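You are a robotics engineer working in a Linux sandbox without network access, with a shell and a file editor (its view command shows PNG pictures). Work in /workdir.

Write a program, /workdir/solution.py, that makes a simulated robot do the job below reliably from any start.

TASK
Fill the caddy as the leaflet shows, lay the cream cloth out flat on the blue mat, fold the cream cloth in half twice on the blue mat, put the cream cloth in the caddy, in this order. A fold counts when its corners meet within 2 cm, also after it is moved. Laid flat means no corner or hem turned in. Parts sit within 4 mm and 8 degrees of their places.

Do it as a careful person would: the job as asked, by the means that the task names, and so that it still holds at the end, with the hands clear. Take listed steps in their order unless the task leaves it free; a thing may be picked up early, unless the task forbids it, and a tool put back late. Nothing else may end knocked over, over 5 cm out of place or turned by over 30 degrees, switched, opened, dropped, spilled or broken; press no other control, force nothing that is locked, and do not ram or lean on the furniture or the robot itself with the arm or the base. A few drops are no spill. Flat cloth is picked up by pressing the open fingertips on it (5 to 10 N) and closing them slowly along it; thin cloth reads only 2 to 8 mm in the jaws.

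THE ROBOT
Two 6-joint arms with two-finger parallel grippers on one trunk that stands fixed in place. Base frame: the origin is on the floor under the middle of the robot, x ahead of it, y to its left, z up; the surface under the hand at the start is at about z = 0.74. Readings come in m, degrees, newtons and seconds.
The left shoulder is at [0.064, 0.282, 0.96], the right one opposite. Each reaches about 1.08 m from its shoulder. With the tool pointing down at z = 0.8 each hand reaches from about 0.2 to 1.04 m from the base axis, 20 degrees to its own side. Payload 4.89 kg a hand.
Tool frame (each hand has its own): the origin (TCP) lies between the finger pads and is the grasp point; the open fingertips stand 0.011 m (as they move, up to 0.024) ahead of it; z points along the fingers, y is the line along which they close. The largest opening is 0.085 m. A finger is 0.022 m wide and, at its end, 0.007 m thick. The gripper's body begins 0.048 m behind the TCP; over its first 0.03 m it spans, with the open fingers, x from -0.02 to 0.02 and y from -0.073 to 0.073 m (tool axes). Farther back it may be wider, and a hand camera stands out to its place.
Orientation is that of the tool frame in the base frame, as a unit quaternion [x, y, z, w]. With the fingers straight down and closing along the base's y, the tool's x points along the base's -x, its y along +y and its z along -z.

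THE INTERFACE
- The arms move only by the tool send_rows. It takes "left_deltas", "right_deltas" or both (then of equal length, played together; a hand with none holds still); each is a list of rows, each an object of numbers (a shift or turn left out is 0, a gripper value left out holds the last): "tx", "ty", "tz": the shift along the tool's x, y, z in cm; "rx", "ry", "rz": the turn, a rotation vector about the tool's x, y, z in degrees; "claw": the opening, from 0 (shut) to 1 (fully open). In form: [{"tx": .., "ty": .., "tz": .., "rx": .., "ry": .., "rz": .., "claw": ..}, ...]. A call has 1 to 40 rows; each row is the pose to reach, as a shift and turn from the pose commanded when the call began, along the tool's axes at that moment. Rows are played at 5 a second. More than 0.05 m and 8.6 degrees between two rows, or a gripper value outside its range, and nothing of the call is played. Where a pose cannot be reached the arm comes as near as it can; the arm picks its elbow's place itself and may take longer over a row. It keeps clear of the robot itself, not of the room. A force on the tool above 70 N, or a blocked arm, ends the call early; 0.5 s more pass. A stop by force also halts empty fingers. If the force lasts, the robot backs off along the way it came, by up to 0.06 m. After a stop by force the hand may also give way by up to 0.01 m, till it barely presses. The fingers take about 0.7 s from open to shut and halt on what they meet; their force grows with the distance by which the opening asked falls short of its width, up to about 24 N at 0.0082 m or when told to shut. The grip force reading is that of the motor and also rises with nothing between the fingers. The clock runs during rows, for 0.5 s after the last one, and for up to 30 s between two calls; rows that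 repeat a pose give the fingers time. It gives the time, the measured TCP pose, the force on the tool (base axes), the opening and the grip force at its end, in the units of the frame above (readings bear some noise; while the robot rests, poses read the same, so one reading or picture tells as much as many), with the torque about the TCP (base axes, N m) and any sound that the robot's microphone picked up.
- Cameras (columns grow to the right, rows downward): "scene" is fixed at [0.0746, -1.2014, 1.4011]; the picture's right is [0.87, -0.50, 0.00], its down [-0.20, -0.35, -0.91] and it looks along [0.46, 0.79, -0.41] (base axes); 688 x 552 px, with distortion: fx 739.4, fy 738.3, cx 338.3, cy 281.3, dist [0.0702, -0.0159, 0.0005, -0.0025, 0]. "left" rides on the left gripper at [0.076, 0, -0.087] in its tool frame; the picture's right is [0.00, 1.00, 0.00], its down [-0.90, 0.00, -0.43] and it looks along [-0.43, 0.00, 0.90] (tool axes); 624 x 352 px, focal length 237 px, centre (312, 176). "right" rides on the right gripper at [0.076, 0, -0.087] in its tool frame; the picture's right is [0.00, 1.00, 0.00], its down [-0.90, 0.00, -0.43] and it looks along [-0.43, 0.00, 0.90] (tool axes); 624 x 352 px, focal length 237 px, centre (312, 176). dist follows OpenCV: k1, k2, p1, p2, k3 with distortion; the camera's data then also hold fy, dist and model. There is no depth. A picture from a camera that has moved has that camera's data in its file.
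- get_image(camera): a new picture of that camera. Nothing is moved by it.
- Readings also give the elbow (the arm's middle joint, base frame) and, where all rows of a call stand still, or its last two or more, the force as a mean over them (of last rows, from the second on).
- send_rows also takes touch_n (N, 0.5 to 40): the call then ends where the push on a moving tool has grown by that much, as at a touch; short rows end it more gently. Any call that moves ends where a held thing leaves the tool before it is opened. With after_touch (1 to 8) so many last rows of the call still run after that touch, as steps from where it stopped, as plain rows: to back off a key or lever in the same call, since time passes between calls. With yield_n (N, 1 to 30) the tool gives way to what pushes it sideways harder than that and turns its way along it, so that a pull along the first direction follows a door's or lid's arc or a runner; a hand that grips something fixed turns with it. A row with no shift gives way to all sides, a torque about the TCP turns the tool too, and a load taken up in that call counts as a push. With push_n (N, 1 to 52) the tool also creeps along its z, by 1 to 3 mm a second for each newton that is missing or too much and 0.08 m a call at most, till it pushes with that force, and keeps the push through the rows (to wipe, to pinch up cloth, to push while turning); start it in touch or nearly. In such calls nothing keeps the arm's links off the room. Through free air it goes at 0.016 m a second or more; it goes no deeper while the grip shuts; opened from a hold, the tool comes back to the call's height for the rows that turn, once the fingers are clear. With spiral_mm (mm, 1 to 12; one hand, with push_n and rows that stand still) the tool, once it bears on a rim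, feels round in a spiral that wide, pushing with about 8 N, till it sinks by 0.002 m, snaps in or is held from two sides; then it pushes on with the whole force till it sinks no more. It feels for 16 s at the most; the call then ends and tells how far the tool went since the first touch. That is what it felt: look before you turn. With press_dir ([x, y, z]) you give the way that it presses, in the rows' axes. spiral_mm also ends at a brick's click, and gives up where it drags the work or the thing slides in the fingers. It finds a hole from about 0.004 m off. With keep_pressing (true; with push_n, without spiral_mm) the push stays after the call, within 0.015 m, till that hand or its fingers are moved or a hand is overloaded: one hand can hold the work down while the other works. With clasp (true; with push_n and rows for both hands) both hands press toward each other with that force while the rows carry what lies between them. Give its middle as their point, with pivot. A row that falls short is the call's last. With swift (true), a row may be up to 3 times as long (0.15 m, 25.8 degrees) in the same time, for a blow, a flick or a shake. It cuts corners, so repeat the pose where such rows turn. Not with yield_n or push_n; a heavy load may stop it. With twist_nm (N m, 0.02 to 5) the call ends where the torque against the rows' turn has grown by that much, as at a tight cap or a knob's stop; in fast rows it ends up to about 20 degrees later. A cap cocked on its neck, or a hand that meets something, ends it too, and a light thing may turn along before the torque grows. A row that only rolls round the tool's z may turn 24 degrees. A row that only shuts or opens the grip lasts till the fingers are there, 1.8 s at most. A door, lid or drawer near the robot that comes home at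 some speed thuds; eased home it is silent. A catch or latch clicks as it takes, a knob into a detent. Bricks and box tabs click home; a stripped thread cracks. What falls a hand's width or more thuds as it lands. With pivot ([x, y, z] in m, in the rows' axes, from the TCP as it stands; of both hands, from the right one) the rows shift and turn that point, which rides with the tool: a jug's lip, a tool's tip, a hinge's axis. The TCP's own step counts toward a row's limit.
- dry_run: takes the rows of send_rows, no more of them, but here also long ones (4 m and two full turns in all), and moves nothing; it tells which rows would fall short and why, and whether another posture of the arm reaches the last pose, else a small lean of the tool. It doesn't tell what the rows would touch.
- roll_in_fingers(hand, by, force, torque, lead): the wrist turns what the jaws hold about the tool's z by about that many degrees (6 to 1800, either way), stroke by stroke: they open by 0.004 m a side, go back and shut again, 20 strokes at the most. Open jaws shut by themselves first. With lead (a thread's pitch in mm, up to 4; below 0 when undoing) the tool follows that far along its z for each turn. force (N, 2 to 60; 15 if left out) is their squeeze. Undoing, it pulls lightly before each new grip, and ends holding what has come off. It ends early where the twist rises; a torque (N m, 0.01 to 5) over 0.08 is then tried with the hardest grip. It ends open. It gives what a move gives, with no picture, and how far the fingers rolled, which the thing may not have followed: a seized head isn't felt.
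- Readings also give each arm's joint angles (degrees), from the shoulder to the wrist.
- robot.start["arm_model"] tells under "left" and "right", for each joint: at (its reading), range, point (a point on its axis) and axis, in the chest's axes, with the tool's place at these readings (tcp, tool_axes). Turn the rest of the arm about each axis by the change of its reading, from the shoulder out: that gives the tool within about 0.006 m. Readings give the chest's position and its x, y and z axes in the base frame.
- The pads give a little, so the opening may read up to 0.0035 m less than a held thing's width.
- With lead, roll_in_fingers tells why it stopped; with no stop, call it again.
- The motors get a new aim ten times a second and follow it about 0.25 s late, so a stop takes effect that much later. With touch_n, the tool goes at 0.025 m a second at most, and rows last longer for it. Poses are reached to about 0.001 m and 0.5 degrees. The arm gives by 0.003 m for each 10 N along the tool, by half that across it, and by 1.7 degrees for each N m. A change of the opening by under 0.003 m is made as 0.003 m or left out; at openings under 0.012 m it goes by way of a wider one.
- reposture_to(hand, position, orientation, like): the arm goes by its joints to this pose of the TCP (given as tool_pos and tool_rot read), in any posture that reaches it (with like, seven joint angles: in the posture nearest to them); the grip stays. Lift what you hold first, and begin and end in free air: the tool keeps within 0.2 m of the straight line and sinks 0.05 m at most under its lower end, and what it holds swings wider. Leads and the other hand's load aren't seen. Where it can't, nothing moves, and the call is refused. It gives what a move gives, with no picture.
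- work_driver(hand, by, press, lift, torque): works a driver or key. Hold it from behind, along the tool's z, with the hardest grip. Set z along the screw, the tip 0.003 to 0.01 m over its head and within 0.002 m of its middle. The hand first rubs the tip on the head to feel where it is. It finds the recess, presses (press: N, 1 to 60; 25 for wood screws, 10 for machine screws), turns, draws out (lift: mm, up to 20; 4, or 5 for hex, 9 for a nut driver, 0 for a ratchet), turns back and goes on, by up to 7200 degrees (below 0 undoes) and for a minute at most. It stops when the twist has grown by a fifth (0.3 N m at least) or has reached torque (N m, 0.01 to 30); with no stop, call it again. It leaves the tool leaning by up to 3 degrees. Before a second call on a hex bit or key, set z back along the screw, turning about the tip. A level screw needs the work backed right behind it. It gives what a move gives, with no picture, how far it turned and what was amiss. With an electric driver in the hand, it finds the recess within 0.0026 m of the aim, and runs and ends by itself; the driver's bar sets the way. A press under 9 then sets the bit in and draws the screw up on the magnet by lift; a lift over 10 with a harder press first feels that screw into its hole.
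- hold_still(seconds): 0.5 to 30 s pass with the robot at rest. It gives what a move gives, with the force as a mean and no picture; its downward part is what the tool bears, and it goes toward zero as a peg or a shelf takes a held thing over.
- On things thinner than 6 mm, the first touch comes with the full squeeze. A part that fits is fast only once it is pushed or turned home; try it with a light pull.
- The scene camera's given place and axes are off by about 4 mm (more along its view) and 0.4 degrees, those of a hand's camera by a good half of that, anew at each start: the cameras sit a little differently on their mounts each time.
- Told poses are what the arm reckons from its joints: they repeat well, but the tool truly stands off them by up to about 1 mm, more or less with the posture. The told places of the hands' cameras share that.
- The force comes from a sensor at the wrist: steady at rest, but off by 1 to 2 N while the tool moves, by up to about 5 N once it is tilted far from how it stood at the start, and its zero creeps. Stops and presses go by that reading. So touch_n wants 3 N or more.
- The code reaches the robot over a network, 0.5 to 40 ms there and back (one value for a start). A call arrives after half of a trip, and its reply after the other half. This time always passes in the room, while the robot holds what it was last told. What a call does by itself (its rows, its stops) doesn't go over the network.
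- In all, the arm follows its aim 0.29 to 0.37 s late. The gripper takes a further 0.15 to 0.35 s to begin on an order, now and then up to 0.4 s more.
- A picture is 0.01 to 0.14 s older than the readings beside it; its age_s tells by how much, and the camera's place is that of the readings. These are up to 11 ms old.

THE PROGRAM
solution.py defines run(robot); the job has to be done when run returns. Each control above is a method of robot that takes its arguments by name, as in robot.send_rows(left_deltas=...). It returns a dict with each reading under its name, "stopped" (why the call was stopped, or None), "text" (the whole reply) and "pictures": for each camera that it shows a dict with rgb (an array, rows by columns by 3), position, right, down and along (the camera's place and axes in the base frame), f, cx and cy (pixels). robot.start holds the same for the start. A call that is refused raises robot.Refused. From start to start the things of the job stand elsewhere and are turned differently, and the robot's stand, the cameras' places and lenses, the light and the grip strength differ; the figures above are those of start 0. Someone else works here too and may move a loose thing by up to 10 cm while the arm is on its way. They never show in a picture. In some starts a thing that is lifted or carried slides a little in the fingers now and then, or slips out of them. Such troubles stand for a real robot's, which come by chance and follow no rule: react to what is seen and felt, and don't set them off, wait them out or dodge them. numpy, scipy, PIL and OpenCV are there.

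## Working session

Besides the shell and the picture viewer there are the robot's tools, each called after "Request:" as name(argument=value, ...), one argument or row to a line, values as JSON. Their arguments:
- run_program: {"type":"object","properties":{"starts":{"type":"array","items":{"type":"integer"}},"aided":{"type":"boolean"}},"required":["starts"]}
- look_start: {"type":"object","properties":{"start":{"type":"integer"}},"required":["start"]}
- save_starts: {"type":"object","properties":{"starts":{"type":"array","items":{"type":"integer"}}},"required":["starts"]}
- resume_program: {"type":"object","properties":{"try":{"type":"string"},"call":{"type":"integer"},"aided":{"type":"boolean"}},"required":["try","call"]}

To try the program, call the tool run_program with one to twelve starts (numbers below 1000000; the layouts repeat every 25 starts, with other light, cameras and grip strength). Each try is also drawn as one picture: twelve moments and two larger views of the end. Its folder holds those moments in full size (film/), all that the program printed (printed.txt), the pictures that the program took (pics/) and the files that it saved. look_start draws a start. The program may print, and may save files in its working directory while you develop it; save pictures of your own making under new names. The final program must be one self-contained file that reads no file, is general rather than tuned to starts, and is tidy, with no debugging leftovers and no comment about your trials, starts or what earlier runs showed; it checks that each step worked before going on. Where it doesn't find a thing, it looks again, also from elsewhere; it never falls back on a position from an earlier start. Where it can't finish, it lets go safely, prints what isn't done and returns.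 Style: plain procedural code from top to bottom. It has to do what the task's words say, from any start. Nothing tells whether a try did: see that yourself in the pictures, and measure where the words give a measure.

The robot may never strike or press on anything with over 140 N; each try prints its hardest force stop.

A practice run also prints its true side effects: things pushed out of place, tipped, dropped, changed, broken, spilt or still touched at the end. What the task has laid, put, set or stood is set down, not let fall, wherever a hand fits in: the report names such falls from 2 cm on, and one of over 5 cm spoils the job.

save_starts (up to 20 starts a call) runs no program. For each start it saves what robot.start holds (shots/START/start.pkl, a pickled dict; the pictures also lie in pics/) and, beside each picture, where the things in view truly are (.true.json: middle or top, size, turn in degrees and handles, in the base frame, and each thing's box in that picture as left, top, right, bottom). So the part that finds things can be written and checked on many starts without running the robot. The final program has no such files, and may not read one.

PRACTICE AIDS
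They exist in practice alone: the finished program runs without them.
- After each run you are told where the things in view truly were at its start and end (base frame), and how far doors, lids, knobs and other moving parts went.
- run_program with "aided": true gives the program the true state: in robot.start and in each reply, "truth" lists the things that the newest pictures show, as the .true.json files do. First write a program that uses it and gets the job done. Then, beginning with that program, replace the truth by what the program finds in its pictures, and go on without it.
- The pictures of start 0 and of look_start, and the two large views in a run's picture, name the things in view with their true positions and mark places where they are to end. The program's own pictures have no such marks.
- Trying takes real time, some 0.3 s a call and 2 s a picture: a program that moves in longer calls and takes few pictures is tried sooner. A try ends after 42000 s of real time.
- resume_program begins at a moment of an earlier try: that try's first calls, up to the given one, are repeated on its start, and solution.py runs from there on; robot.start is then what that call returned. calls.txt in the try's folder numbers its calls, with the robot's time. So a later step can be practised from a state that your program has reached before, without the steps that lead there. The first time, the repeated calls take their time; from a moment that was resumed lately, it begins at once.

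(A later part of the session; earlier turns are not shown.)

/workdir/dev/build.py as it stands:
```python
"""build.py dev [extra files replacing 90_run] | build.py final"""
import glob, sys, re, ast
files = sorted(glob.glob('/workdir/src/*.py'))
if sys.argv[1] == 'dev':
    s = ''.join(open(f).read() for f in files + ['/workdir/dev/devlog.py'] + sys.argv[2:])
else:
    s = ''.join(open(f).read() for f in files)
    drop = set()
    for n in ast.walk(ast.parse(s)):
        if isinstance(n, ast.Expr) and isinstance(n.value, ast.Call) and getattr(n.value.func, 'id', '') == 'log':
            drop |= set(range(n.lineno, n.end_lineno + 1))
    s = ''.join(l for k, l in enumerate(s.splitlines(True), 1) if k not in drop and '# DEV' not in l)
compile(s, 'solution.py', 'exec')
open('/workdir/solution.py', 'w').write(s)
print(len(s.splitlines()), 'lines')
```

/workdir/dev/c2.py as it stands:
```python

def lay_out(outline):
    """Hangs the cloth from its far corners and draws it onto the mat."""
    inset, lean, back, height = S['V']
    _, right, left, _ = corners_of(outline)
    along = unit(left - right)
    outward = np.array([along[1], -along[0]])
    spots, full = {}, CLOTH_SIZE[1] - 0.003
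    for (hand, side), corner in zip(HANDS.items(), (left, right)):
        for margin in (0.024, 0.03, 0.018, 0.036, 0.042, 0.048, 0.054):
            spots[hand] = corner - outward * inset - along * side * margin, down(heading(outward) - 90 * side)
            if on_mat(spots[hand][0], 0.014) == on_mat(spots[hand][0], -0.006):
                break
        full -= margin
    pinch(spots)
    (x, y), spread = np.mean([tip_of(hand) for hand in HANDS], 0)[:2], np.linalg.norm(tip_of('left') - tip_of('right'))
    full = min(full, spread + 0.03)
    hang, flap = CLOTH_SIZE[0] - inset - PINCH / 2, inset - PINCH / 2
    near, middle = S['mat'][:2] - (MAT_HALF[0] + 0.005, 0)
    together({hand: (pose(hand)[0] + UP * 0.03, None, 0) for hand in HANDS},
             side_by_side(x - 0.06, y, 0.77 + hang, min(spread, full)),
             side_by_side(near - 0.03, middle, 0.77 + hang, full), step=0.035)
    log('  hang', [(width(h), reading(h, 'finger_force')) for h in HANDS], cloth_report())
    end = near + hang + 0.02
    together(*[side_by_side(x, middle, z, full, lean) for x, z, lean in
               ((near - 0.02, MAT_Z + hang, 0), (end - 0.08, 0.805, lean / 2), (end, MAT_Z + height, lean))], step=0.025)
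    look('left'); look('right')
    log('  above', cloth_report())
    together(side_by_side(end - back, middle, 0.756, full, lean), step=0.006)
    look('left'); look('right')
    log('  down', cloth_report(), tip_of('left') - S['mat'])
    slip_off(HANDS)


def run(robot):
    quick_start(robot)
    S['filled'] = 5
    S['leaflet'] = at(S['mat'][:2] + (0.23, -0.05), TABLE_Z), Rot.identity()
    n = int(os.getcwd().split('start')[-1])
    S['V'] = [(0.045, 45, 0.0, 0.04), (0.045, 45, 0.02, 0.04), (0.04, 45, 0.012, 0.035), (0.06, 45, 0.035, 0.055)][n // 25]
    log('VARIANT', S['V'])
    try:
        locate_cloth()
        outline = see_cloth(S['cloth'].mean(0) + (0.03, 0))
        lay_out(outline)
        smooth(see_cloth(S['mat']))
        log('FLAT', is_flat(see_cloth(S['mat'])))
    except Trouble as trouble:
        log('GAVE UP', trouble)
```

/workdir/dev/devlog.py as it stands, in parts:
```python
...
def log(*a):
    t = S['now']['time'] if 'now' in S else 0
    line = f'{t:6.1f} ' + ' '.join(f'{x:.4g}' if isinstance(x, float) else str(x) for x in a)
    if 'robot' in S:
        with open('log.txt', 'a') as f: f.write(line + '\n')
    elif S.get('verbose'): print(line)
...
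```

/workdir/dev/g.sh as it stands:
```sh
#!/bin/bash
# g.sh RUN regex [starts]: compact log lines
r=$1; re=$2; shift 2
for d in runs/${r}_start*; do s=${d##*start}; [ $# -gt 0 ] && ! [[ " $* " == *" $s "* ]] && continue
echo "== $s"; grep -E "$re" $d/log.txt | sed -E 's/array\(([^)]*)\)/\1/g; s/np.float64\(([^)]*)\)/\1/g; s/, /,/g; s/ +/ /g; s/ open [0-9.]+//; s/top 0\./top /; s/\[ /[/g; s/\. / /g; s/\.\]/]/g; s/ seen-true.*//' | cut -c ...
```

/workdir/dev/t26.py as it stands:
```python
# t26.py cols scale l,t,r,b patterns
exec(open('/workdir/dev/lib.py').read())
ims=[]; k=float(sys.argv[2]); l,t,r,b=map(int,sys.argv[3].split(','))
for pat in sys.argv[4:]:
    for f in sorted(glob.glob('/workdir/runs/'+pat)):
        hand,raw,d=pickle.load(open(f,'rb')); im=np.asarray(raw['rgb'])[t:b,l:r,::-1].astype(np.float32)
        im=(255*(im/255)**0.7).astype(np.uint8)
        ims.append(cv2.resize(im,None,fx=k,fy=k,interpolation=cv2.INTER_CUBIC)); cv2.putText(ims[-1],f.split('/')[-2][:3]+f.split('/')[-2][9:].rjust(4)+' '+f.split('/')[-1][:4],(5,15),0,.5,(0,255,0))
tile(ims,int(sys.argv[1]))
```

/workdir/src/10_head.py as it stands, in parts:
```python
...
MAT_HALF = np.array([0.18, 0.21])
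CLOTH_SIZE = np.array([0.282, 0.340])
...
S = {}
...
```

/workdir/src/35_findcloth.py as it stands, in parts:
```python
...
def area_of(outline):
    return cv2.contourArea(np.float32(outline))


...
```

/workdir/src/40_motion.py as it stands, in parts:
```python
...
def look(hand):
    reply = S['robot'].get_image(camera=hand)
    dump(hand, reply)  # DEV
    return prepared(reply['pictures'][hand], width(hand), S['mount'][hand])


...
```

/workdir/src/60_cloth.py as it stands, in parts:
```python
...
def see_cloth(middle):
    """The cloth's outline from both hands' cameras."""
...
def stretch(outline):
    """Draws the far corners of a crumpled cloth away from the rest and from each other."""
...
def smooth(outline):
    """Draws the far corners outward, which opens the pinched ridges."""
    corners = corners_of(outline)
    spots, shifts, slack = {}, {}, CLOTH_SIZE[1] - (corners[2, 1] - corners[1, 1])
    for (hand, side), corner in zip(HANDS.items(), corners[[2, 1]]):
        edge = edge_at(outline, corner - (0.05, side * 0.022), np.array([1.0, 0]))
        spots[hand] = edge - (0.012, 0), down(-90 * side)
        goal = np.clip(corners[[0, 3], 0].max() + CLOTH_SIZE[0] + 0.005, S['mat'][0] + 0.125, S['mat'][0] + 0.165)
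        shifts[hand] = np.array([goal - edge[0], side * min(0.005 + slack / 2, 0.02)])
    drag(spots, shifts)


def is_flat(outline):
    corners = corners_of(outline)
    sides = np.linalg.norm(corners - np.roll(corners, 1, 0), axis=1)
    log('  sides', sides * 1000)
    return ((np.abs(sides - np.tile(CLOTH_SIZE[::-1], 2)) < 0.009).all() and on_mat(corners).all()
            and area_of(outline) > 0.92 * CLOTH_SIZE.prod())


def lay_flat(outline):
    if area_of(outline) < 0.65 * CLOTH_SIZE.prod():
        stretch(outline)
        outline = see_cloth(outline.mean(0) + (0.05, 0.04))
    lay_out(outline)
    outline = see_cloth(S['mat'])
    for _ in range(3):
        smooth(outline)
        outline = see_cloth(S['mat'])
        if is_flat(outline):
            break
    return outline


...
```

```bash
cd /workdir; for s in 4 22 20 29 47 45 54 72 70 79 97 95; do W=150 dev/g.sh 071 'VARI|TROUB|GAVE|FLAT|down|cloth' $s | sed 3d; done; python3 dev/t26.py 6 0.8 150,0,460,300 $(for s in 4 22 20 29 47 45 54 72 70 79 97 95; do echo "071_start$s/d01[56]*"; done)
```

```text
== 4
 23.3 VARIANT (0.045,45,0.0,0.04)
 52.9 down true [[-160,-161,1],[79,-168,1],[76,170,1],[-157,178,1]] top 765 sides 239 338 233 339 [0.055 0.1449 0.0123]
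 60.1 cloth 0.0792 true [[-158,-161,1],[80,-161,1],[92,168,1],[-159,178,1]] top 771 sides 238 329 251 339
 72.9 cloth 0.09041 true [[-155,-165,1],[125,-166,1],[122,166,1],[-156,175,1]] top 757 sides 280 332 278 340
 72.9 FLAT False
== 22
 22.3 VARIANT (0.045,45,0.0,0.04)
 51.5 down true [[-162,-149,1],[80,-170,1],[92,156,21],[-148,192,1]] top 772 sides 243 327 244 341 [0.0552 0.1442 0.0131]
 58.4 cloth 0.08076 true [[-162,-149,1],[80,-169,1],[96,161,1],[-148,192,1]] top 771 sides 243 330 246 341
 71.3 cloth 0.0915 true [[-148,-160,1],[132,-169,1],[132,165,1],[-144,181,1]] top 758 sides 280 334 276 341
 71.3 FLAT True
== 20
 22.9 VARIANT (0.045,45,0.0,0.04)
 56.6 down true [[-157,-162,1],[80,-168,8],[75,171,1],[-159,180,1]] top 769 sides 237 339 234 342 [0.0546 0.1444 0.0117]
 63.9 cloth 0.07963 true [[-157,-162,1],[78,-167,1],[74,167,5],[-159,180,1]] top 772 sides 235 334 233 342
 76.9 cloth 0.09295 true [[-158,-162,1],[122,-169,1],[119,168,1],[-156,179,1]] top 753 sides 280 337 275 341
 76.9 FLAT True
== 29
 22.9 VARIANT (0.045,45,0.02,0.04)
 51.5 down true [[-155,-161,1],[62,-169,7],[74,152,27],[-159,177,1]] top 774 sides 217 322 236 338 [0.0343 0.1444 0.0157]
 58.6 cloth 0.06607 true [[-146,-161,1],[77,-142,1],[-3,169,0],[-162,179,1]] top 783 sides 224 321 159 340
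 74.1 cloth 0.09223 true [[-145,-159,1],[135,-156,1],[124,181,2],[-153,180,1]] top 751 sides 280 337 277 339
 74.1 FLAT True
== 47
 22.1 VARIANT (0.045,45,0.02,0.04)
 57.2 down true [[-161,-147,1],[56,-172,3],[54,164,1],[-135,194,1]] top 773 sides 218 336 191 342 [0.0361 0.1448 0.0128]
 64.5 cloth 0.07874 true [[-161,-147,1],[85,-173,1],[56,162,1],[-135,194,1]] top 774 sides 247 336 194 342
 78.6 cloth 0.08459 true [[-112,-148,1],[160,-163,3],[126,162,2],[-93,193,1]] top 756 sides 272 327 221 342
 78.6 FLAT False
== 45
 22.1 VARIANT (0.045,45,0.02,0.04)
 51.4 down true [[-157,-150,1],[61,-169,12],[71,158,21],[-145,191,1]] top 771 sides 219 327 219 341 [0.0349 0.1448 0.0125]
 58.5 cloth 0.07284 true [[-157,-150,1],[66,-166,1],[67,159,8],[-145,191,1]] top 762 sides 224 325 215 341
 71.2 cloth 0.09182 true [[-142,-163,1],[137,-171,1],[132,164,1],[-139,178,1]] top 755 sides 279 335 271 341
 71.2 FLAT False
== 54
 22.5 VARIANT (0.04,45,0.012,0.035)
 56.1 down true [[-157,-161,1],[72,-168,1],[74,166,1],[-156,177,1]] top 771 sides 229 334 230 338 [0.0478 0.1447 0.0113]
 63.2 cloth 0.07511 true [[-157,-161,1],[68,-166,1],[69,166,1],[-157,177,1]] top 761 sides 225 332 226 338
 76.0 cloth 0.08991 true [[-144,-169,1],[127,-165,1],[123,166,1],[-156,171,1]] top 758 sides 271 331 279 340
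 76.0 FLAT False
== 72
 22.5 VARIANT (0.04,45,0.012,0.035)
 56.0 down true [[-157,-163,1],[73,-168,1],[73,168,1],[-157,179,1]] top 769 sides 230 336 230 342 [0.0473 0.145 0.0115]
 63.1 cloth 0.07662 true [[-157,-163,1],[68,-168,1],[67,168,1],[-158,179,1]] top 758 sides 225 336 225 342
 75.6 cloth 0.09468 true [[-155,-161,1],[125,-167,1],[125,172,1],[-155,181,1]] top 749 sides 280 339 280 342
 75.6 FLAT True
== 70
 22.9 VARIANT (0.04,45,0.012,0.035)
 51.5 down true [[-157,-162,1],[69,-169,1],[74,167,1],[-156,179,1]] top 77 sides 226 336 230 341 [0.0479 0.1448 0.0116]
 58.7 cloth 0.07567 true [[-157,-162,1],[66,-168,2],[69,167,1],[-157,179,1]] top 757 sides 223 335 226 341
 71.0 cloth 0.08636 true [[-106,-194,1],[127,-167,1],[125,172,1],[-155,144,1]] top 764 sides 235 339 281 342
 71.0 FLAT False
== 79
 22.1 VARIANT (0.06,45,0.035,0.055)
 51.3 down true [[-153,-160,1],[43,-169,1],[52,156,1],[-149,180,1]] top 766 sides 196 325 202 340 [0.0052 0.1446 0.0119]
 58.5 cloth 0.06562 true [[-152,-160,1],[45,-167,1],[50,163,1],[-149,180,1]] top 761 sides 197 330 200 340
 71.9 cloth 0.09253 true [[-151,-160,1],[131,-167,1],[131,171,1],[-149,179,1]] top 758 sides 282 338 280 339
 71.9 FLAT True
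== 97
 22.9 VARIANT (0.06,45,0.035,0.055)
 52.5 down true [[-150,-143,1],[44,-169,1],[55,155,20],[-125,197,1]] top 769 sides 196 325 186 341 [0.0047 0.1445 0.0118]
 60.0 cloth 0.06328 true [[-149,-143,1],[47,-166,1],[50,165,1],[-125,197,1]] top 76 sides 197 331 178 341
 74.3 cloth 0.09286 true [[-123,-161,1],[157,-167,1],[152,170,1],[-121,180,1]] top 75 sides 280 337 273 341
 74.3 FLAT True
== 95
 23.2 VARIANT (0.06,45,0.035,0.055)
 54.0 down true [[-156,-154,1],[31,-167,1],[53,149,2],[-145,187,1]] top 774 sides 187 317 202 341 [0.0055 0.145 0.0119]
 61.5 cloth 0.06306 true [[-154,-154,1],[38,-162,1],[56,149,1],[-145,187,1]] top 772 sides 192 312 205 341
 75.4 cloth 0.08948 true [[-147,-145,1],[130,-165,1],[144,159,15],[-129,196,1]] top 759 sides 278 325 276 341
 75.4 FLAT False
```

View /workdir/view/a.png

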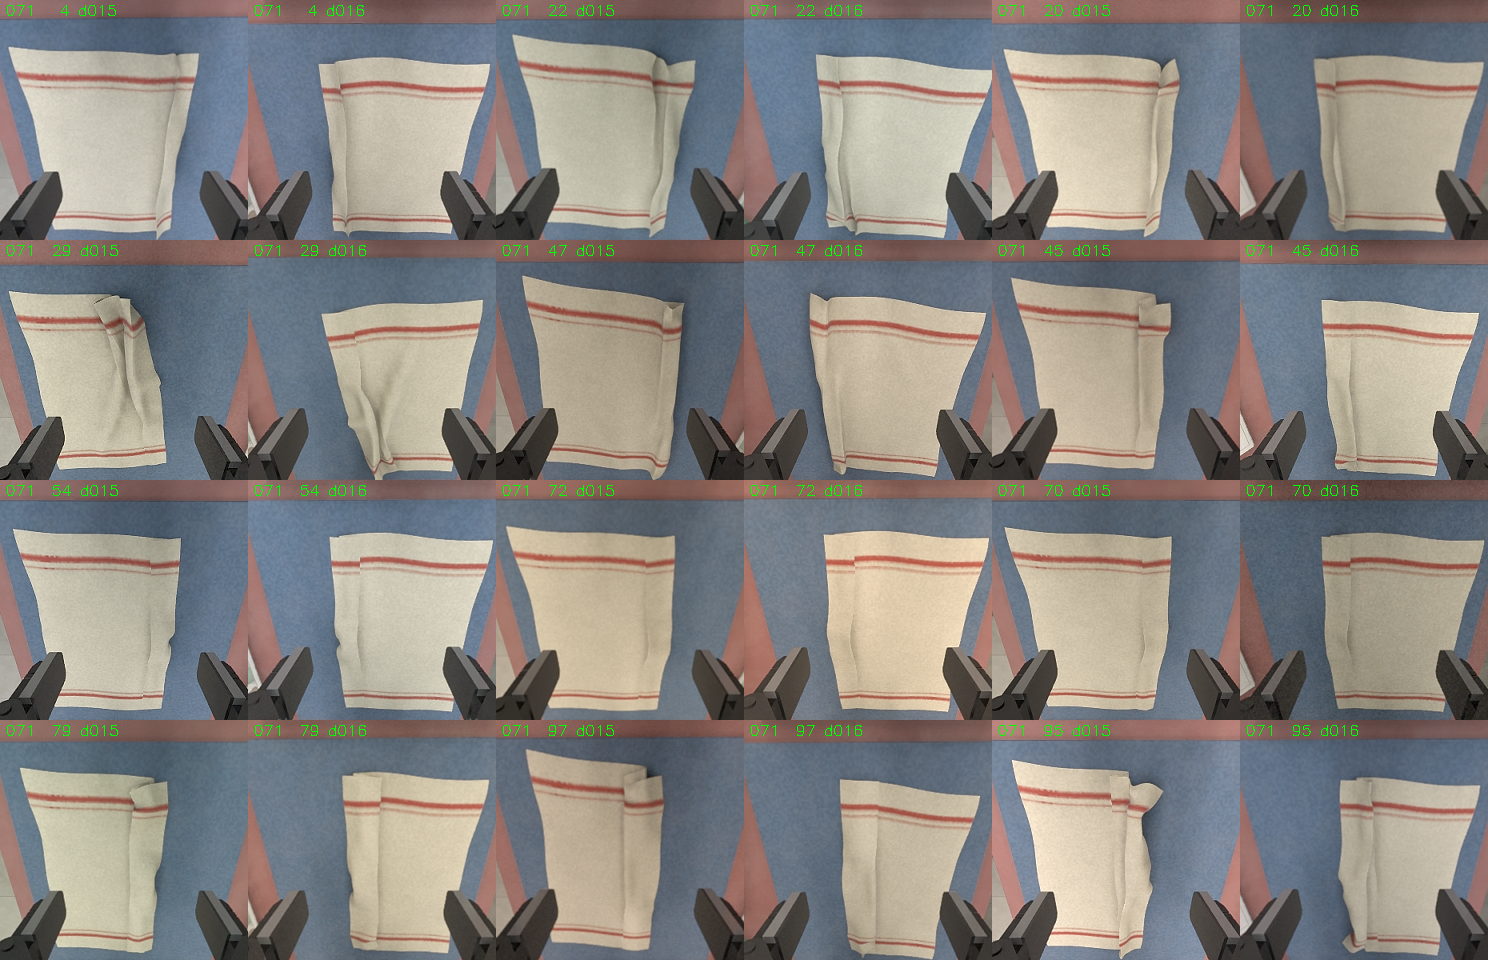

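```bash
cd /workdir
python3 - <<'E'
s=open('/workdir/dev/c2.py').read()
s=s.replace("[(0.045, 45, 0.0, 0.04), (0.045, 45, 0.02, 0.04), (0.04, 45, 0.012, 0.035), (0.06, 45, 0.035, 0.055)][n // 25]","[(0.04, 45, 0.0, 0.035), (0.04, 45, -0.015, 0.035)][n // 25]")
s=s.replace("(MAT_HALF[0] + 0.005, 0)","(MAT_HALF[0] + 0.017, 0)").replace("    look('left'); look('right')\n","")
s=s.replace("        smooth(see_cloth(S['mat']))\n        log('FLAT', is_flat(see_cloth(S['mat'])))","""        outline = see_cloth(S['mat'])
        for _ in range(2):
            smooth(outline)
            outline = see_cloth(S['mat'])
            log('FLAT', is_flat(outline))
            if is_flat(outline): break""")
s=s.replace("        lay_out(outline)\n","""        if area_of(outline) < 0.65 * CLOTH_SIZE.prod():
            stretch(outline)
            outline = see_cloth(outline.mean(0) + (0.05, 0.04))
        lay_out(outline)
""")
open('/workdir/dev/c2.py','w').write(s)
s=open('/workdir/src/60_cloth.py').read()
s=s.replace("CLOTH_SIZE[0] + 0.005, S['mat'][0] + 0.125, S['mat'][0] + 0.165)","CLOTH_SIZE[0] + 0.018, S['mat'][0] + 0.125, S['mat'][0] + 0.165)")
open('/workdir/src/60_cloth.py','w').write(s)
E
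python3 dev/build.py dev dev/c2.py
```

```text
1576 lines
```

Request:
run_program(
  starts=[5,13,1,19,7,17,33,46,49,39,35,48],
  aided=true,
)

```text
start 5: the program ran to its end; ended at 75 s after 44 calls; force stops 0; side effects: none; picture: runs/072_start5/film.png
truly, at the start (base frame, m): blue starch bottle middle [0.745, 0.168, 0.803], turned 101.0 degrees; yellow stain stick middle [0.758, 0.246, 0.786], turned 139.0 degrees; round clothes brush middle [0.694, 0.237, 0.793], turned -69.0 degrees; green lint roll middle [0.801, 0.325, 0.79], turned 36.0 degrees; orange stopper middle [0.671, 0.323, 0.752], turned -93.0 degrees; cream cloth middle [0.519, 0.226, 0.739], its own corners [[0.395, 0.396, 0.7], [0.393, 0.056, 0.717], [0.662, 0.062, 0.745], [0.645, 0.403, 0.741]], 96% lying open; blue mat top [0.625, -0.105, 0.744], turned -90.0 degrees; caddy top [0.573, -0.475, 0.744], turned -90.0 degrees; caddy middle [0.61, -0.475, 0.772], turned -90.0 degrees; leaflet middle [0.961, -0.025, 0.873], turned -99.0 degrees
truly, at the end (base frame, m): blue starch bottle middle [0.745, 0.168, 0.803], turned 101.0 degrees; yellow stain stick middle [0.758, 0.246, 0.786], turned 139.0 degrees; round clothes brush middle [0.694, 0.237, 0.793], turned -69.0 degrees; green lint roll middle [0.801, 0.325, 0.79], turned 36.0 degrees; orange stopper middle [0.671, 0.323, 0.752], turned -93.0 degrees; cream cloth middle [0.612, -0.106, 0.745], its own corners [[0.467, 0.072, 0.745], [0.468, -0.27, 0.745], [0.748, -0.273, 0.745], [0.748, 0.059, 0.745]], 100% lying open; blue mat top [0.625, -0.105, 0.744], turned -90.0 degrees; caddy top [0.573, -0.475, 0.744], turned -90.0 degrees; caddy middle [0.61, -0.475, 0.772], turned -90.0 degrees;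 leaflet middle [0.961, -0.025, 0.873], turned -99.0 degrees

start 13: the program ran to its end; ended at 91 s after 54 calls; force stops 0; side effects: none; picture: runs/072_start13/film.png
truly, at the start (base frame, m): blue starch bottle middle [0.734, 0.417, 0.803], turned 5.0 degrees; yellow stain stick middle [0.926, 0.233, 0.786], turned 152.0 degrees; round clothes brush middle [0.882, 0.06, 0.793], turned -159.0 degrees; green lint roll middle [0.746, 0.166, 0.79], turned 144.0 degrees; orange stopper middle [0.754, 0.285, 0.752], turned 64.0 degrees; cream cloth middle [0.527, 0.241, 0.74], its own corners [[0.391, 0.423, 0.729], [0.39, 0.082, 0.713], [0.656, 0.064, 0.745], [0.668, 0.405, 0.741]], 100% lying open; blue mat top [0.625, -0.105, 0.744], turned -90.0 degrees; caddy top [0.573, -0.475, 0.744], turned -90.0 degrees; caddy middle [0.61, -0.475, 0.772], turned -90.0 degrees; leaflet middle [0.963, -0.24, 0.873], turned -78.0 degrees
truly, at the end (base frame, m): blue starch bottle middle [0.734, 0.417, 0.803], turned 5.0 degrees; yellow stain stick middle [0.926, 0.233, 0.786], turned 152.0 degrees; round clothes brush middle [0.882, 0.06, 0.793], turned -159.0 degrees; green lint roll middle [0.746, 0.166, 0.79], turned 144.0 degrees; orange stopper middle [0.754, 0.285, 0.752], turned 64.0 degrees; cream cloth middle [0.631, -0.108, 0.745], its own corners [[0.486, 0.069, 0.745], [0.487, -0.272, 0.745], [0.767, -0.274, 0.745], [0.765, 0.059, 0.745]], 99% lying open; blue mat top [0.625, -0.105, 0.744], turned -90.0 degrees; caddy top [0.573, -0.475, 0.744], turned -90.0 degrees; caddy middle [0.61, -0.475, 0.772], turned -90.0 degrees; leaflet middle [0.963, -0.24, 0.873], turned -78.0 degrees

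start 1: the program ran to its end; ended at 83 s after 54 calls; force stops 0; side effects: none; picture: runs/072_start1/film.png
truly, at the start (base frame, m): blue starch bottle middle [0.764, 0.367, 0.803], turned 92.0 degrees; yellow stain stick middle [0.902, 0.242, 0.786], turned 147.0 degrees; round clothes brush middle [0.96, 0.225, 0.793], turned -110.0 degrees; green lint roll middle [0.907, 0.462, 0.79], turned 139.0 degrees; orange stopper middle [0.849, 0.361, 0.752], turned -87.0 degrees; cream cloth middle [0.571, 0.369, 0.739], its own corners [[0.441, 0.545, 0.711], [0.441, 0.204, 0.714], [0.708, 0.199, 0.746], [0.704, 0.54, 0.741]], 99% lying open; blue mat top [0.675, -0.005, 0.744], turned -90.0 degrees; caddy top [0.623, -0.375, 0.744], turned -90.0 degrees; caddy middle [0.66, -0.375, 0.772], turned -90.0 degrees
truly, at the end (base frame, m): blue starch bottle middle [0.764, 0.367, 0.803], turned 92.0 degrees; yellow stain stick middle [0.902, 0.242, 0.786], turned 147.0 degrees; round clothes brush middle [0.96, 0.225, 0.793], turned -110.0 degrees; green lint roll middle [0.907, 0.462, 0.79], turned 139.0 degrees; orange stopper middle [0.849, 0.361, 0.752], turned -87.0 degrees; cream cloth middle [0.679, 0.002, 0.745], its own corners [[0.536, 0.181, 0.745], [0.534, -0.16, 0.745], [0.815, -0.168, 0.745], [0.816, 0.166, 0.745]], 100% lying open; blue mat top [0.675, -0.005, 0.744], turned -90.0 degrees; caddy top [0.623, -0.375, 0.744], turned -90.0 degrees; caddy middle [0.66, -0.375, 0.772], turned -90.0 degrees; leaflet middle [1.024, -0.075, 0.873], turned -96.0 degrees

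start 19: the program ran to its end; ended at 78 s after 44 calls; force stops 0; side effects: none; picture: runs/072_start19/film.png
truly, at the start (base frame, m): blue starch bottle middle [0.736, 0.338, 0.803], turned -90.0 degrees; yellow stain stick middle [0.876, 0.411, 0.786], turned -161.0 degrees; round clothes brush middle [0.854, 0.477, 0.793], turned -178.0 degrees; green lint roll middle [0.921, 0.26, 0.79], turned 116.0 degrees; orange stopper middle [0.846, 0.32, 0.752], turned -107.0 degrees; cream cloth middle [0.581, 0.38, 0.74], its own corners [[0.441, 0.552, 0.717], [0.444, 0.213, 0.737], [0.723, 0.219, 0.741], [0.71, 0.551, 0.741]], 100% lying open; blue mat top [0.675, -0.005, 0.744], turned -90.0 degrees; caddy top [0.623, -0.375, 0.744], turned -90.0 degrees; caddy middle [0.66, -0.375, 0.772], turned -90.0 degrees
truly, at the end (base frame, m): blue starch bottle middle [0.736, 0.338, 0.803], turned -90.0 degrees; yellow stain stick middle [0.876, 0.411, 0.786], turned -161.0 degrees; round clothes brush middle [0.854, 0.477, 0.793], turned -178.0 degrees; green lint roll middle [0.921, 0.26, 0.79], turned 116.0 degrees; orange stopper middle [0.846, 0.32, 0.752], turned -107.0 degrees; cream cloth middle [0.662, -0.004, 0.745], its own corners [[0.518, 0.173, 0.745], [0.519, -0.167, 0.745], [0.799, -0.172, 0.745], [0.798, 0.162, 0.745]], 99% lying open; blue mat top [0.675, -0.005, 0.744], turned -90.0 degrees; caddy top [0.623, -0.375, 0.744], turned -90.0 degrees; caddy middle [0.66, -0.375, 0.772], turned -90.0 degrees; leaflet middle [1.027, -0.041, 0.873], turned -98.0 degrees

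start 7: the program ran to its end; ended at 90 s after 54 calls; force stops 0; side effects: none; picture: runs/072_start7/film.png
truly, at the start (base frame, m): blue starch bottle middle [0.774, 0.258, 0.803], turned -73.0 degrees; yellow stain stick middle [0.764, 0.402, 0.786], turned -116.0 degrees; round clothes brush middle [0.853, 0.402, 0.793], turned 63.0 degrees; green lint roll middle [0.734, 0.169, 0.79], turned -22.0 degrees; orange stopper middle [0.87, 0.218, 0.752], turned -172.0 degrees; cream cloth middle [0.564, 0.284, 0.738], its own corners [[0.443, 0.468, 0.712], [0.446, 0.127, 0.695], [0.69, 0.106, 0.741], [0.705, 0.447, 0.741]], 95% lying open; blue mat top [0.675, -0.105, 0.744], turned -90.0 degrees; caddy top [0.623, -0.475, 0.744], turned -90.0 degrees; caddy middle [0.66, -0.475, 0.772], turned -90.0 degrees; leaflet middle [1.021, -0.072, 0.873], turned -91.0 degrees
truly, at the end (base frame, m): blue starch bottle middle [0.774, 0.258, 0.803], turned -73.0 degrees; yellow stain stick middle [0.764, 0.402, 0.786], turned -116.0 degrees; round clothes brush middle [0.853, 0.402, 0.793], turned 63.0 degrees; green lint roll middle [0.734, 0.169, 0.79], turned -22.0 degrees; orange stopper middle [0.87, 0.218, 0.752], turned -172.0 degrees; cream cloth middle [0.679, -0.108, 0.745], its own corners [[0.533, 0.068, 0.745], [0.537, -0.273, 0.745], [0.816, -0.273, 0.745], [0.813, 0.061, 0.745]], 99% lying open; blue mat top [0.675, -0.105, 0.744], turned -90.0 degrees; caddy top [0.623, -0.475, 0.744], turned -90.0 degrees; caddy middle [0.66, -0.475, 0.772], turned -90.0 degrees; leaflet middle [1.021, -0.072, 0.873], turned -91.0 degrees

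start 17: the program ran to its end; ended at 93 s after 54 calls; force stops 0; side effects: none; picture: runs/072_start17/film.png
truly, at the start (base frame, m): blue starch bottle middle [0.802, 0.309, 0.803], turned -172.0 degrees; yellow stain stick middle [0.894, 0.201, 0.786], turned -50.0 degrees; round clothes brush middle [0.726, 0.41, 0.793], turned 76.0 degrees; green lint roll middle [0.984, 0.277, 0.79], turned -79.0 degrees; orange stopper middle [0.809, 0.492, 0.752], turned 43.0 degrees; cream cloth middle [0.567, 0.41, 0.739], its own corners [[0.444, 0.597, 0.721], [0.445, 0.26, 0.693], [0.688, 0.229, 0.745], [0.715, 0.568, 0.741]], 96% lying open; blue mat top [0.675, 0.045, 0.744], turned -90.0 degrees; caddy top [0.623, -0.325, 0.744], turned -90.0 degrees; caddy middle [0.66, -0.325, 0.772], turned -90.0 degrees
truly, at the end (base frame, m): blue starch bottle middle [0.802, 0.309, 0.803], turned -172.0 degrees; yellow stain stick middle [0.894, 0.201, 0.786], turned -50.0 degrees; round clothes brush middle [0.726, 0.41, 0.793], turned 76.0 degrees; green lint roll middle [0.984, 0.277, 0.79], turned -79.0 degrees; orange stopper middle [0.809, 0.492, 0.752], turned 43.0 degrees; cream cloth middle [0.679, 0.038, 0.745], its own corners [[0.537, 0.217, 0.745], [0.533, -0.125, 0.745], [0.815, -0.133, 0.745], [0.817, 0.198, 0.745]], 98% lying open; blue mat top [0.675, 0.045, 0.744], turned -90.0 degrees; caddy top [0.623, -0.325, 0.744], turned -90.0 degrees; caddy middle [0.66, -0.325, 0.772], turned -90.0 degrees; leaflet middle [1.039, -0.092, 0.873], turned -89.0 degrees

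start 33: the program ran to its end; ended at 94 s after 54 calls; force stops 0; side effects: none; picture: runs/072_start33/film.png
truly, at the start (base frame, m): blue starch bottle middle [0.69, 0.08, 0.803], turned 168.0 degrees; yellow stain stick middle [0.706, 0.294, 0.786], turned 30.0 degrees; round clothes brush middle [0.642, 0.35, 0.794], turned -88.0 degrees; green lint roll middle [0.854, 0.265, 0.79], turned 151.0 degrees; orange stopper middle [0.759, 0.211, 0.752], turned -45.0 degrees; cream cloth middle [0.52, 0.176, 0.739], its own corners [[0.393, 0.337, 0.694], [0.394, -0.002, 0.732], [0.672, 0.019, 0.745], [0.637, 0.354, 0.74]], 98% lying open; blue mat top [0.625, -0.155, 0.744], turned -90.0 degrees; caddy top [0.573, -0.525, 0.744], turned -90.0 degrees; caddy middle [0.61, -0.525, 0.772], turned -90.0 degrees
truly, at the end (base frame, m): blue starch bottle middle [0.764, 0.102, 0.761], turned 107.0 degrees; yellow stain stick middle [0.706, 0.294, 0.786], turned 30.0 degrees; round clothes brush middle [0.644, 0.352, 0.793], turned -89.0 degrees; green lint roll middle [0.854, 0.265, 0.79], turned 151.0 degrees; orange stopper middle [0.759, 0.211, 0.752], turned -45.0 degrees; cream cloth middle [0.682, -0.15, 0.745], its own corners [[0.561, 0.039, 0.745], [0.536, -0.301, 0.745], [0.781, -0.324, 0.745], [0.725, -0.002, 0.745]], 84% lying open; blue mat top [0.625, -0.155, 0.744], turned -90.0 degrees; caddy top [0.573, -0.525, 0.744], turned -90.0 degrees; caddy middle [0.61, -0.525, 0.772], turned -90.0 degrees; leaflet middle [0.953, -0.189, 0.873], turned -94.0 degrees

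start 46: the program ran to its end; ended at 88 s after 53 calls; force stops 0; side effects: none; picture: runs/072_start46/film.png
truly, at the start (base frame, m): blue starch bottle middle [0.934, 0.172, 0.803], turned -62.0 degrees; yellow stain stick middle [0.771, 0.436, 0.786], turned -109.0 degrees; round clothes brush middle [0.698, 0.218, 0.793], turned 28.0 degrees; green lint roll middle [0.957, 0.076, 0.79], turned -91.0 degrees; orange stopper middle [0.595, 0.416, 0.752], turned 158.0 degrees; cream cloth middle [0.522, 0.228, 0.74], its own corners [[0.395, 0.409, 0.717], [0.393, 0.069, 0.707], [0.652, 0.051, 0.745], [0.663, 0.393, 0.741]], 99% lying open; blue mat top [0.625, -0.105, 0.744], turned -90.0 degrees; caddy top [0.573, -0.475, 0.744], turned -90.0 degrees
truly, at the end (base frame, m): blue starch bottle middle [0.934, 0.172, 0.803], turned -62.0 degrees; yellow stain stick middle [0.771, 0.436, 0.786], turned -109.0 degrees; round clothes brush middle [0.698, 0.218, 0.793], turned 28.0 degrees; green lint roll middle [0.957, 0.076, 0.79], turned -91.0 degrees; orange stopper middle [0.595, 0.416, 0.752], turned 158.0 degrees; cream cloth middle [0.661, -0.095, 0.745], its own corners [[0.522, 0.086, 0.745], [0.516, -0.256, 0.745], [0.767, -0.27, 0.745], [0.773, 0.064, 0.745]], 94% lying open; blue mat top [0.625, -0.105, 0.744], turned -90.0 degrees; caddy top [0.573, -0.475, 0.744], turned -90.0 degrees; caddy middle [0.61, -0.475, 0.772], turned -90.0 degrees; leaflet middle [0.954, -0.219, 0.873], turned -91.0 degrees

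start 49: the program ran to its end; ended at 84 s after 54 calls; force stops 0; side effects: none; picture: runs/072_start49/film.png
truly, at the start (base frame, m): blue starch bottle middle [0.932, 0.24, 0.803], turned 47.0 degrees; yellow stain stick middle [0.76, 0.444, 0.786], turned -107.0 degrees; round clothes brush middle [0.804, 0.33, 0.793], turned 12.0 degrees; green lint roll middle [0.706, 0.348, 0.79], turned 78.0 degrees; orange stopper middle [0.713, 0.207, 0.752], turned 122.0 degrees; cream cloth middle [0.515, 0.294, 0.738], its own corners [[0.396, 0.469, 0.701], [0.395, 0.129, 0.704], [0.651, 0.123, 0.745], [0.648, 0.465, 0.741]], 95% lying open; blue mat top [0.625, -0.055, 0.744], turned -90.0 degrees; caddy top [0.573, -0.425, 0.744], turned -90.0 degrees
truly, at the end (base frame, m): blue starch bottle middle [0.932, 0.24, 0.803], turned 47.0 degrees; yellow stain stick middle [0.76, 0.444, 0.786], turned -107.0 degrees; round clothes brush middle [0.804, 0.33, 0.793], turned 12.0 degrees; green lint roll middle [0.706, 0.348, 0.79], turned 78.0 degrees; orange stopper middle [0.713, 0.207, 0.752], turned 122.0 degrees; cream cloth middle [0.659, -0.062, 0.745], its own corners [[0.517, 0.115, 0.745], [0.516, -0.226, 0.745], [0.767, -0.231, 0.745], [0.77, 0.091, 0.745]], 94% lying open; blue mat top [0.625, -0.055, 0.744], turned -90.0 degrees; caddy top [0.573, -0.425, 0.744], turned -90.0 degrees; caddy middle [0.61, -0.425, 0.772], turned -90.0 degrees; leaflet middle [0.95, -0.187, 0.873], turned -85.0 degrees

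start 39: the program ran to its end; ended at 75 s after 44 calls; force stops 0; side effects: none; picture: runs/072_start39/film.png
truly, at the start (base frame, m): blue starch bottle middle [0.95, 0.272, 0.803], turned 148.0 degrees; yellow stain stick middle [0.709, 0.385, 0.786], turned 141.0 degrees; round clothes brush middle [0.723, 0.308, 0.794], turned -139.0 degrees; green lint roll middle [0.863, 0.305, 0.79], turned 80.0 degrees; orange stopper middle [0.772, 0.221, 0.752], turned 68.0 degrees; cream cloth middle [0.575, 0.284, 0.74], its own corners [[0.44, 0.448, 0.705], [0.443, 0.111, 0.733], [0.722, 0.126, 0.745], [0.696, 0.46, 0.741]], 99% lying open; blue mat top [0.675, -0.055, 0.744], turned -90.0 degrees; caddy top [0.623, -0.425, 0.744], turned -90.0 degrees; caddy middle [0.66, -0.425, 0.772], turned -90.0 degrees
truly, at the end (base frame, m): blue starch bottle middle [0.95, 0.272, 0.803], turned 148.0 degrees; yellow stain stick middle [0.708, 0.386, 0.786], turned 141.0 degrees; round clothes brush middle [0.721, 0.307, 0.793], turned -138.0 degrees; green lint roll middle [0.863, 0.305, 0.79], turned 80.0 degrees; orange stopper middle [0.772, 0.221, 0.752], turned 68.0 degrees; cream cloth middle [0.676, -0.056, 0.745], its own corners [[0.532, 0.12, 0.745], [0.532, -0.22, 0.745], [0.812, -0.222, 0.745], [0.812, 0.107, 0.745]], 99% lying open; blue mat top [0.675, -0.055, 0.744], turned -90.0 degrees; caddy top [0.623, -0.425, 0.744], turned -90.0 degrees; caddy middle [0.66, -0.425, 0.772], turned -90.0 degrees; leaflet middle [1.027, -0.144, 0.873], turned -85.0 degrees

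start 35: the program ran to its end; ended at 89 s after 53 calls; force stops 0; side effects: none; picture: runs/072_start35/film.png
truly, at the start (base frame, m): blue starch bottle middle [0.935, 0.313, 0.803], turned -83.0 degrees; yellow stain stick middle [0.968, 0.056, 0.786], turned -118.0 degrees; round clothes brush middle [0.963, 0.159, 0.793], turned -173.0 degrees; green lint roll middle [0.853, 0.287, 0.79], turned 57.0 degrees; orange stopper middle [0.831, 0.208, 0.752], turned -70.0 degrees; cream cloth middle [0.591, 0.257, 0.741], its own corners [[0.437, 0.417, 0.719], [0.464, 0.078, 0.741], [0.745, 0.101, 0.746], [0.709, 0.44, 0.741]], 100% lying open; blue mat top [0.675, -0.105, 0.744], turned -90.0 degrees; caddy top [0.623, -0.475, 0.744], turned -90.0 degrees; caddy middle [0.66, -0.475, 0.772], turned -90.0 degrees; leaflet middle [1.0, -0.237, 0.873], turned -109.0 degrees
truly, at the end (base frame, m): blue starch bottle middle [0.935, 0.313, 0.803], turned -83.0 degrees; yellow stain stick middle [0.968, 0.056, 0.786], turned -118.0 degrees; round clothes brush middle [0.963, 0.159, 0.793], turned -173.0 degrees; green lint roll middle [0.853, 0.287, 0.79], turned 57.0 degrees; orange stopper middle [0.831, 0.208, 0.752], turned -70.0 degrees; cream cloth middle [0.697, -0.103, 0.745], its own corners [[0.556, 0.076, 0.745], [0.552, -0.265, 0.745], [0.832, -0.274, 0.745], [0.831, 0.061, 0.745]], 99% lying open; blue mat top [0.675, -0.105, 0.744], turned -90.0 degrees; caddy top [0.623, -0.475, 0.744], turned -90.0 degrees; caddy middle [0.66, -0.475, 0.772], turned -90.0 degrees; leaflet middle [1.0, -0.237, 0.873], turned -109.0 degrees

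start 48: the program ran to its end; ended at 88 s after 53 calls; force stops 0; side effects: none; picture: runs/072_start48/film.png
truly, at the start (base frame, m): blue starch bottle middle [0.879, 0.109, 0.803], turned -104.0 degrees; yellow stain stick middle [0.759, 0.112, 0.786], turned -170.0 degrees; round clothes brush middle [0.841, 0.229, 0.793], turned -68.0 degrees; green lint roll middle [0.761, 0.268, 0.79], turned -176.0 degrees; orange stopper middle [0.775, 0.203, 0.752], turned -92.0 degrees; cream cloth middle [0.564, 0.19, 0.738], its own corners [[0.446, 0.36, 0.695], [0.443, 0.02, 0.711], [0.706, 0.024, 0.745], [0.69, 0.365, 0.741]], 95% lying open; blue mat top [0.675, -0.155, 0.744], turned -90.0 degrees; caddy top [0.623, -0.525, 0.744], turned -90.0 degrees; leaflet middle [0.978, -0.303, 0.873], turned -100.0 degrees; caddy middle [0.66, -0.525, 0.772], turned -90.0 degrees
truly, at the end (base frame, m): blue starch bottle middle [0.879, 0.109, 0.803], turned -104.0 degrees; yellow stain stick middle [0.759, 0.112, 0.786], turned -170.0 degrees; round clothes brush middle [0.841, 0.229, 0.793], turned -68.0 degrees; green lint roll middle [0.761, 0.268, 0.79], turned -176.0 degrees; orange stopper middle [0.775, 0.203, 0.752], turned -92.0 degrees; cream cloth middle [0.709, -0.167, 0.745], its own corners [[0.559, 0.004, 0.745], [0.574, -0.338, 0.745], [0.823, -0.327, 0.745], [0.829, -0.004, 0.745]], 94% lying open; blue mat top [0.675, -0.155, 0.744], turned -90.0 degrees; caddy top [0.623, -0.525, 0.744], turned -90.0 degrees; leaflet middle [0.978, -0.303, 0.873], turned -100.0 degrees; caddy middle [0.66, -0.525, 0.772], turned -90.0 degrees
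```

```bash
cd /workdir; L="5 13 1 19 7 17 33 46 49 39 35 48"; for s in $L; do W=120 dev/g.sh 072 'TROUB|GAVE|FLAT|cloth' $s | sed 2d; done; python3 dev/t26.py 6 0.8 150,0,460,300 $(for s in $L; do echo "072_start$s/d01[12]*"; done)
```

```text
== 5
 62.2 cloth 0.0809 true [[-170,-164,1],[75,-168,1],[73,165,1],[-170,178,1]] top 774 sides 245 333 243 342
 74.5 cloth 0.09199 true [[-157,-165,1],[123,-168,1],[123,164,1],[-158,177,1]] top 758 sides 280 332 281 342
 74.5 FLAT True
== 13
 64.2 cloth 0.08043 true [[-170,-161,1],[74,-168,1],[75,165,1],[-169,181,1]] top 774 sides 244 333 245 342
 76.7 cloth 0.09111 true [[-153,-163,1],[126,-166,1],[126,159,1],[-152,179,1]] top 759 sides 279 325 279 342
 76.7 FLAT False
 90.8 cloth 0.09208 true [[-138,-167,1],[142,-169,1],[140,164,1],[-139,174,1]] top 758 sides 280 333 279 341
 90.8 FLAT True
== 1
 57.2 cloth 0.08024 true [[-170,-162,1],[72,-168,1],[73,166,1],[-169,179,1]] top 774 sides 242 334 242 341
 71.0 cloth 0.09093 true [[-158,-154,1],[122,-164,1],[127,167,1],[-153,188,1]] top 758 sides 280 331 281 342
 71.0 FLAT False
 82.4 cloth 0.09211 true [[-141,-155,1],[140,-163,1],[141,171,1],[-139,186,1]] top 758 sides 281 334 280 341
 82.4 FLAT True
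== 19
 64.8 cloth 0.08028 true [[-170,-161,1],[74,-167,1],[73,166,1],[-170,179,1]] top 774 sides 244 333 243 340
 78.0 cloth 0.0921 true [[-156,-162,1],[124,-167,1],[123,167,1],[-157,178,1]] top 758 sides 280 334 280 340
 78.0 FLAT True
== 7
 63.1 cloth 0.08018 true [[-170,-163,1],[74,-167,1],[74,166,1],[-171,178,1]] top 774 sides 244 333 245 341
 77.4 cloth 0.09117 true [[-154,-167,1],[126,-165,1],[123,164,1],[-157,175,1]] top 758 sides 280 329 280 342
 77.4 FLAT False
 89.4 cloth 0.0921 true [[-138,-168,1],[141,-168,1],[138,166,1],[-142,173,1]] top 758 sides 279 334 280 341
 89.4 FLAT True
== 17
 67.1 cloth 0.07994 true [[-170,-173,1],[70,-177,1],[72,156,1],[-170,169,1]] top 774 sides 240 333 242 342
 81.1 cloth 0.09115 true [[-157,-169,1],[124,-176,1],[126,151,1],[-153,173,1]] top 76 sides 281 327 280 342
 81.1 FLAT False
 93.0 cloth 0.09192 true [[-142,-170,1],[140,-178,1],[142,153,1],[-138,172,1]] top 759 sides 282 331 281 342
 93.0 FLAT False
== 33
 67.8 cloth 0.08045 true [[-159,-150,1],[84,-167,1],[57,170,1],[-145,192,1]] top 764 sides 244 338 203 342
 81.6 cloth 0.07982 true [[-102,-188,1],[146,-170,1],[48,147,1],[-129,152,1]] top 759 sides 249 332 177 341
 81.6 FLAT False
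 93.7 cloth 0.07841 true [[-89,-146,1],[156,-169,1],[100,153,1],[-64,194,1]] top 762 sides 246 327 169 341
 93.7 FLAT False
== 46
 62.8 cloth 0.08311 true [[-159,-162,1],[93,-166,1],[93,166,1],[-158,179,1]] top 763 sides 252 332 251 341
 75.6 cloth 0.08558 true [[-128,-154,1],[121,-166,1],[128,165,1],[-121,187,1]] top 757 sides 249 331 250 341
 75.6 FLAT False
 88.1 cloth 0.08668 true [[-109,-151,1],[142,-165,1],[148,169,1],[-103,191,1]] top 756 sides 251 334 252 342
 88.1 FLAT False
== 49
 57.9 cloth 0.08144 true [[-158,-164,1],[96,-166,1],[97,154,3],[-159,178,1]] top 77 sides 254 320 257 342
 71.2 cloth 0.08471 true [[-119,-191,1],[133,-176,1],[103,147,1],[-147,150,1]] top 762 sides 252 324 250 342
 71.2 FLAT False
 83.5 cloth 0.08762 true [[-109,-171,1],[142,-176,1],[145,146,1],[-108,170,1]] top 757 sides 251 322 254 341
 83.5 FLAT False
== 39
 62.9 cloth 0.08204 true [[-159,-164,1],[90,-166,1],[91,163,1],[-158,177,1]] top 772 sides 249 329 249 341
 74.8 cloth 0.09202 true [[-143,-165,1],[137,-167,1],[137,162,1],[-143,175,1]] top 758 sides 280 329 280 340
 74.8 FLAT True
== 35
 64.3 cloth 0.08082 true [[-158,-164,1],[87,-168,1],[85,163,1],[-160,178,1]] top 772 sides 245 331 245 342
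 77.2 cloth 0.09025 true [[-142,-145,1],[137,-168,1],[152,158,3],[-120,196,1]] top 76 sides 280 326 275 342
 77.2 FLAT False
 88.7 cloth 0.09226 true [[-123,-160,1],[157,-169,1],[156,166,1],[-119,181,1]] top 758 sides 280 335 275 341
 88.7 FLAT True
== 48
 62.9 cloth 0.08229 true [[-159,-163,1],[90,-166,1],[92,162,1],[-160,179,1]] top 771 sides 249 328 253 342
 75.7 cloth 0.08766 true [[-126,-173,1],[125,-167,1],[136,156,1],[-138,168,1]] top 757 sides 251 323 274 341
 75.7 FLAT False
 87.8 cloth 0.08703 true [[-101,-183,1],[148,-172,1],[154,151,1],[-116,159,1]] top 757 sides 249 323 270 342
 87.8 FLAT False
```

View /workdir/view/a.png

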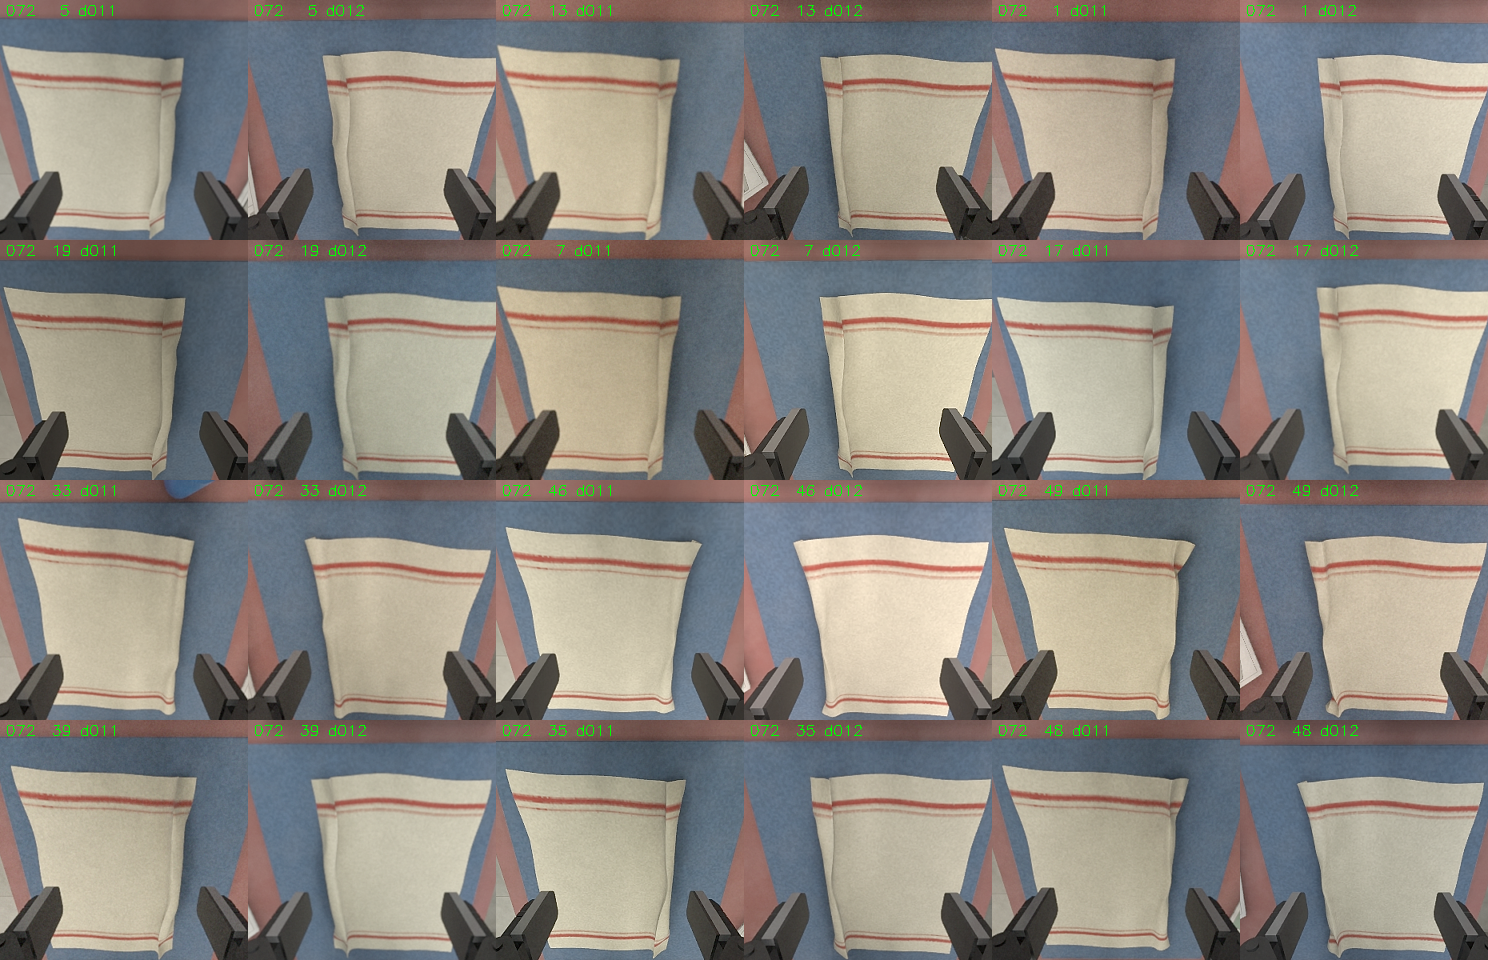

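```bash
cd /workdir; python3 dev/t26.py 4 1.2 150,0,460,300 '072_start13/d01[3-6]*' '072_start17/d01[3-6]*'; tail -22 runs/072_start17/calls.txt | cut -c1-200
```

```text
33 67.1 s send_rows
34 67.2 s get_image
35 67.3 s get_image
36 69.6 s send_rows
37 70.7 s send_rows
38 72.0 s send_rows
39 73.2 s send_rows
40 74.5 s send_rows
41 76.8 s send_rows
42 77.6 s send_rows
43 81.1 s send_rows
44 81.1 s get_image
45 81.3 s get_image
46 83.7 s send_rows
47 84.7 s send_rows
48 86.0 s send_rows
49 87.2 s send_rows
50 88.7 s send_rows
51 89.6 s send_rows
52 93.0 s send_rows
53 93.1 s get_image
54 93.2 s get_image
```

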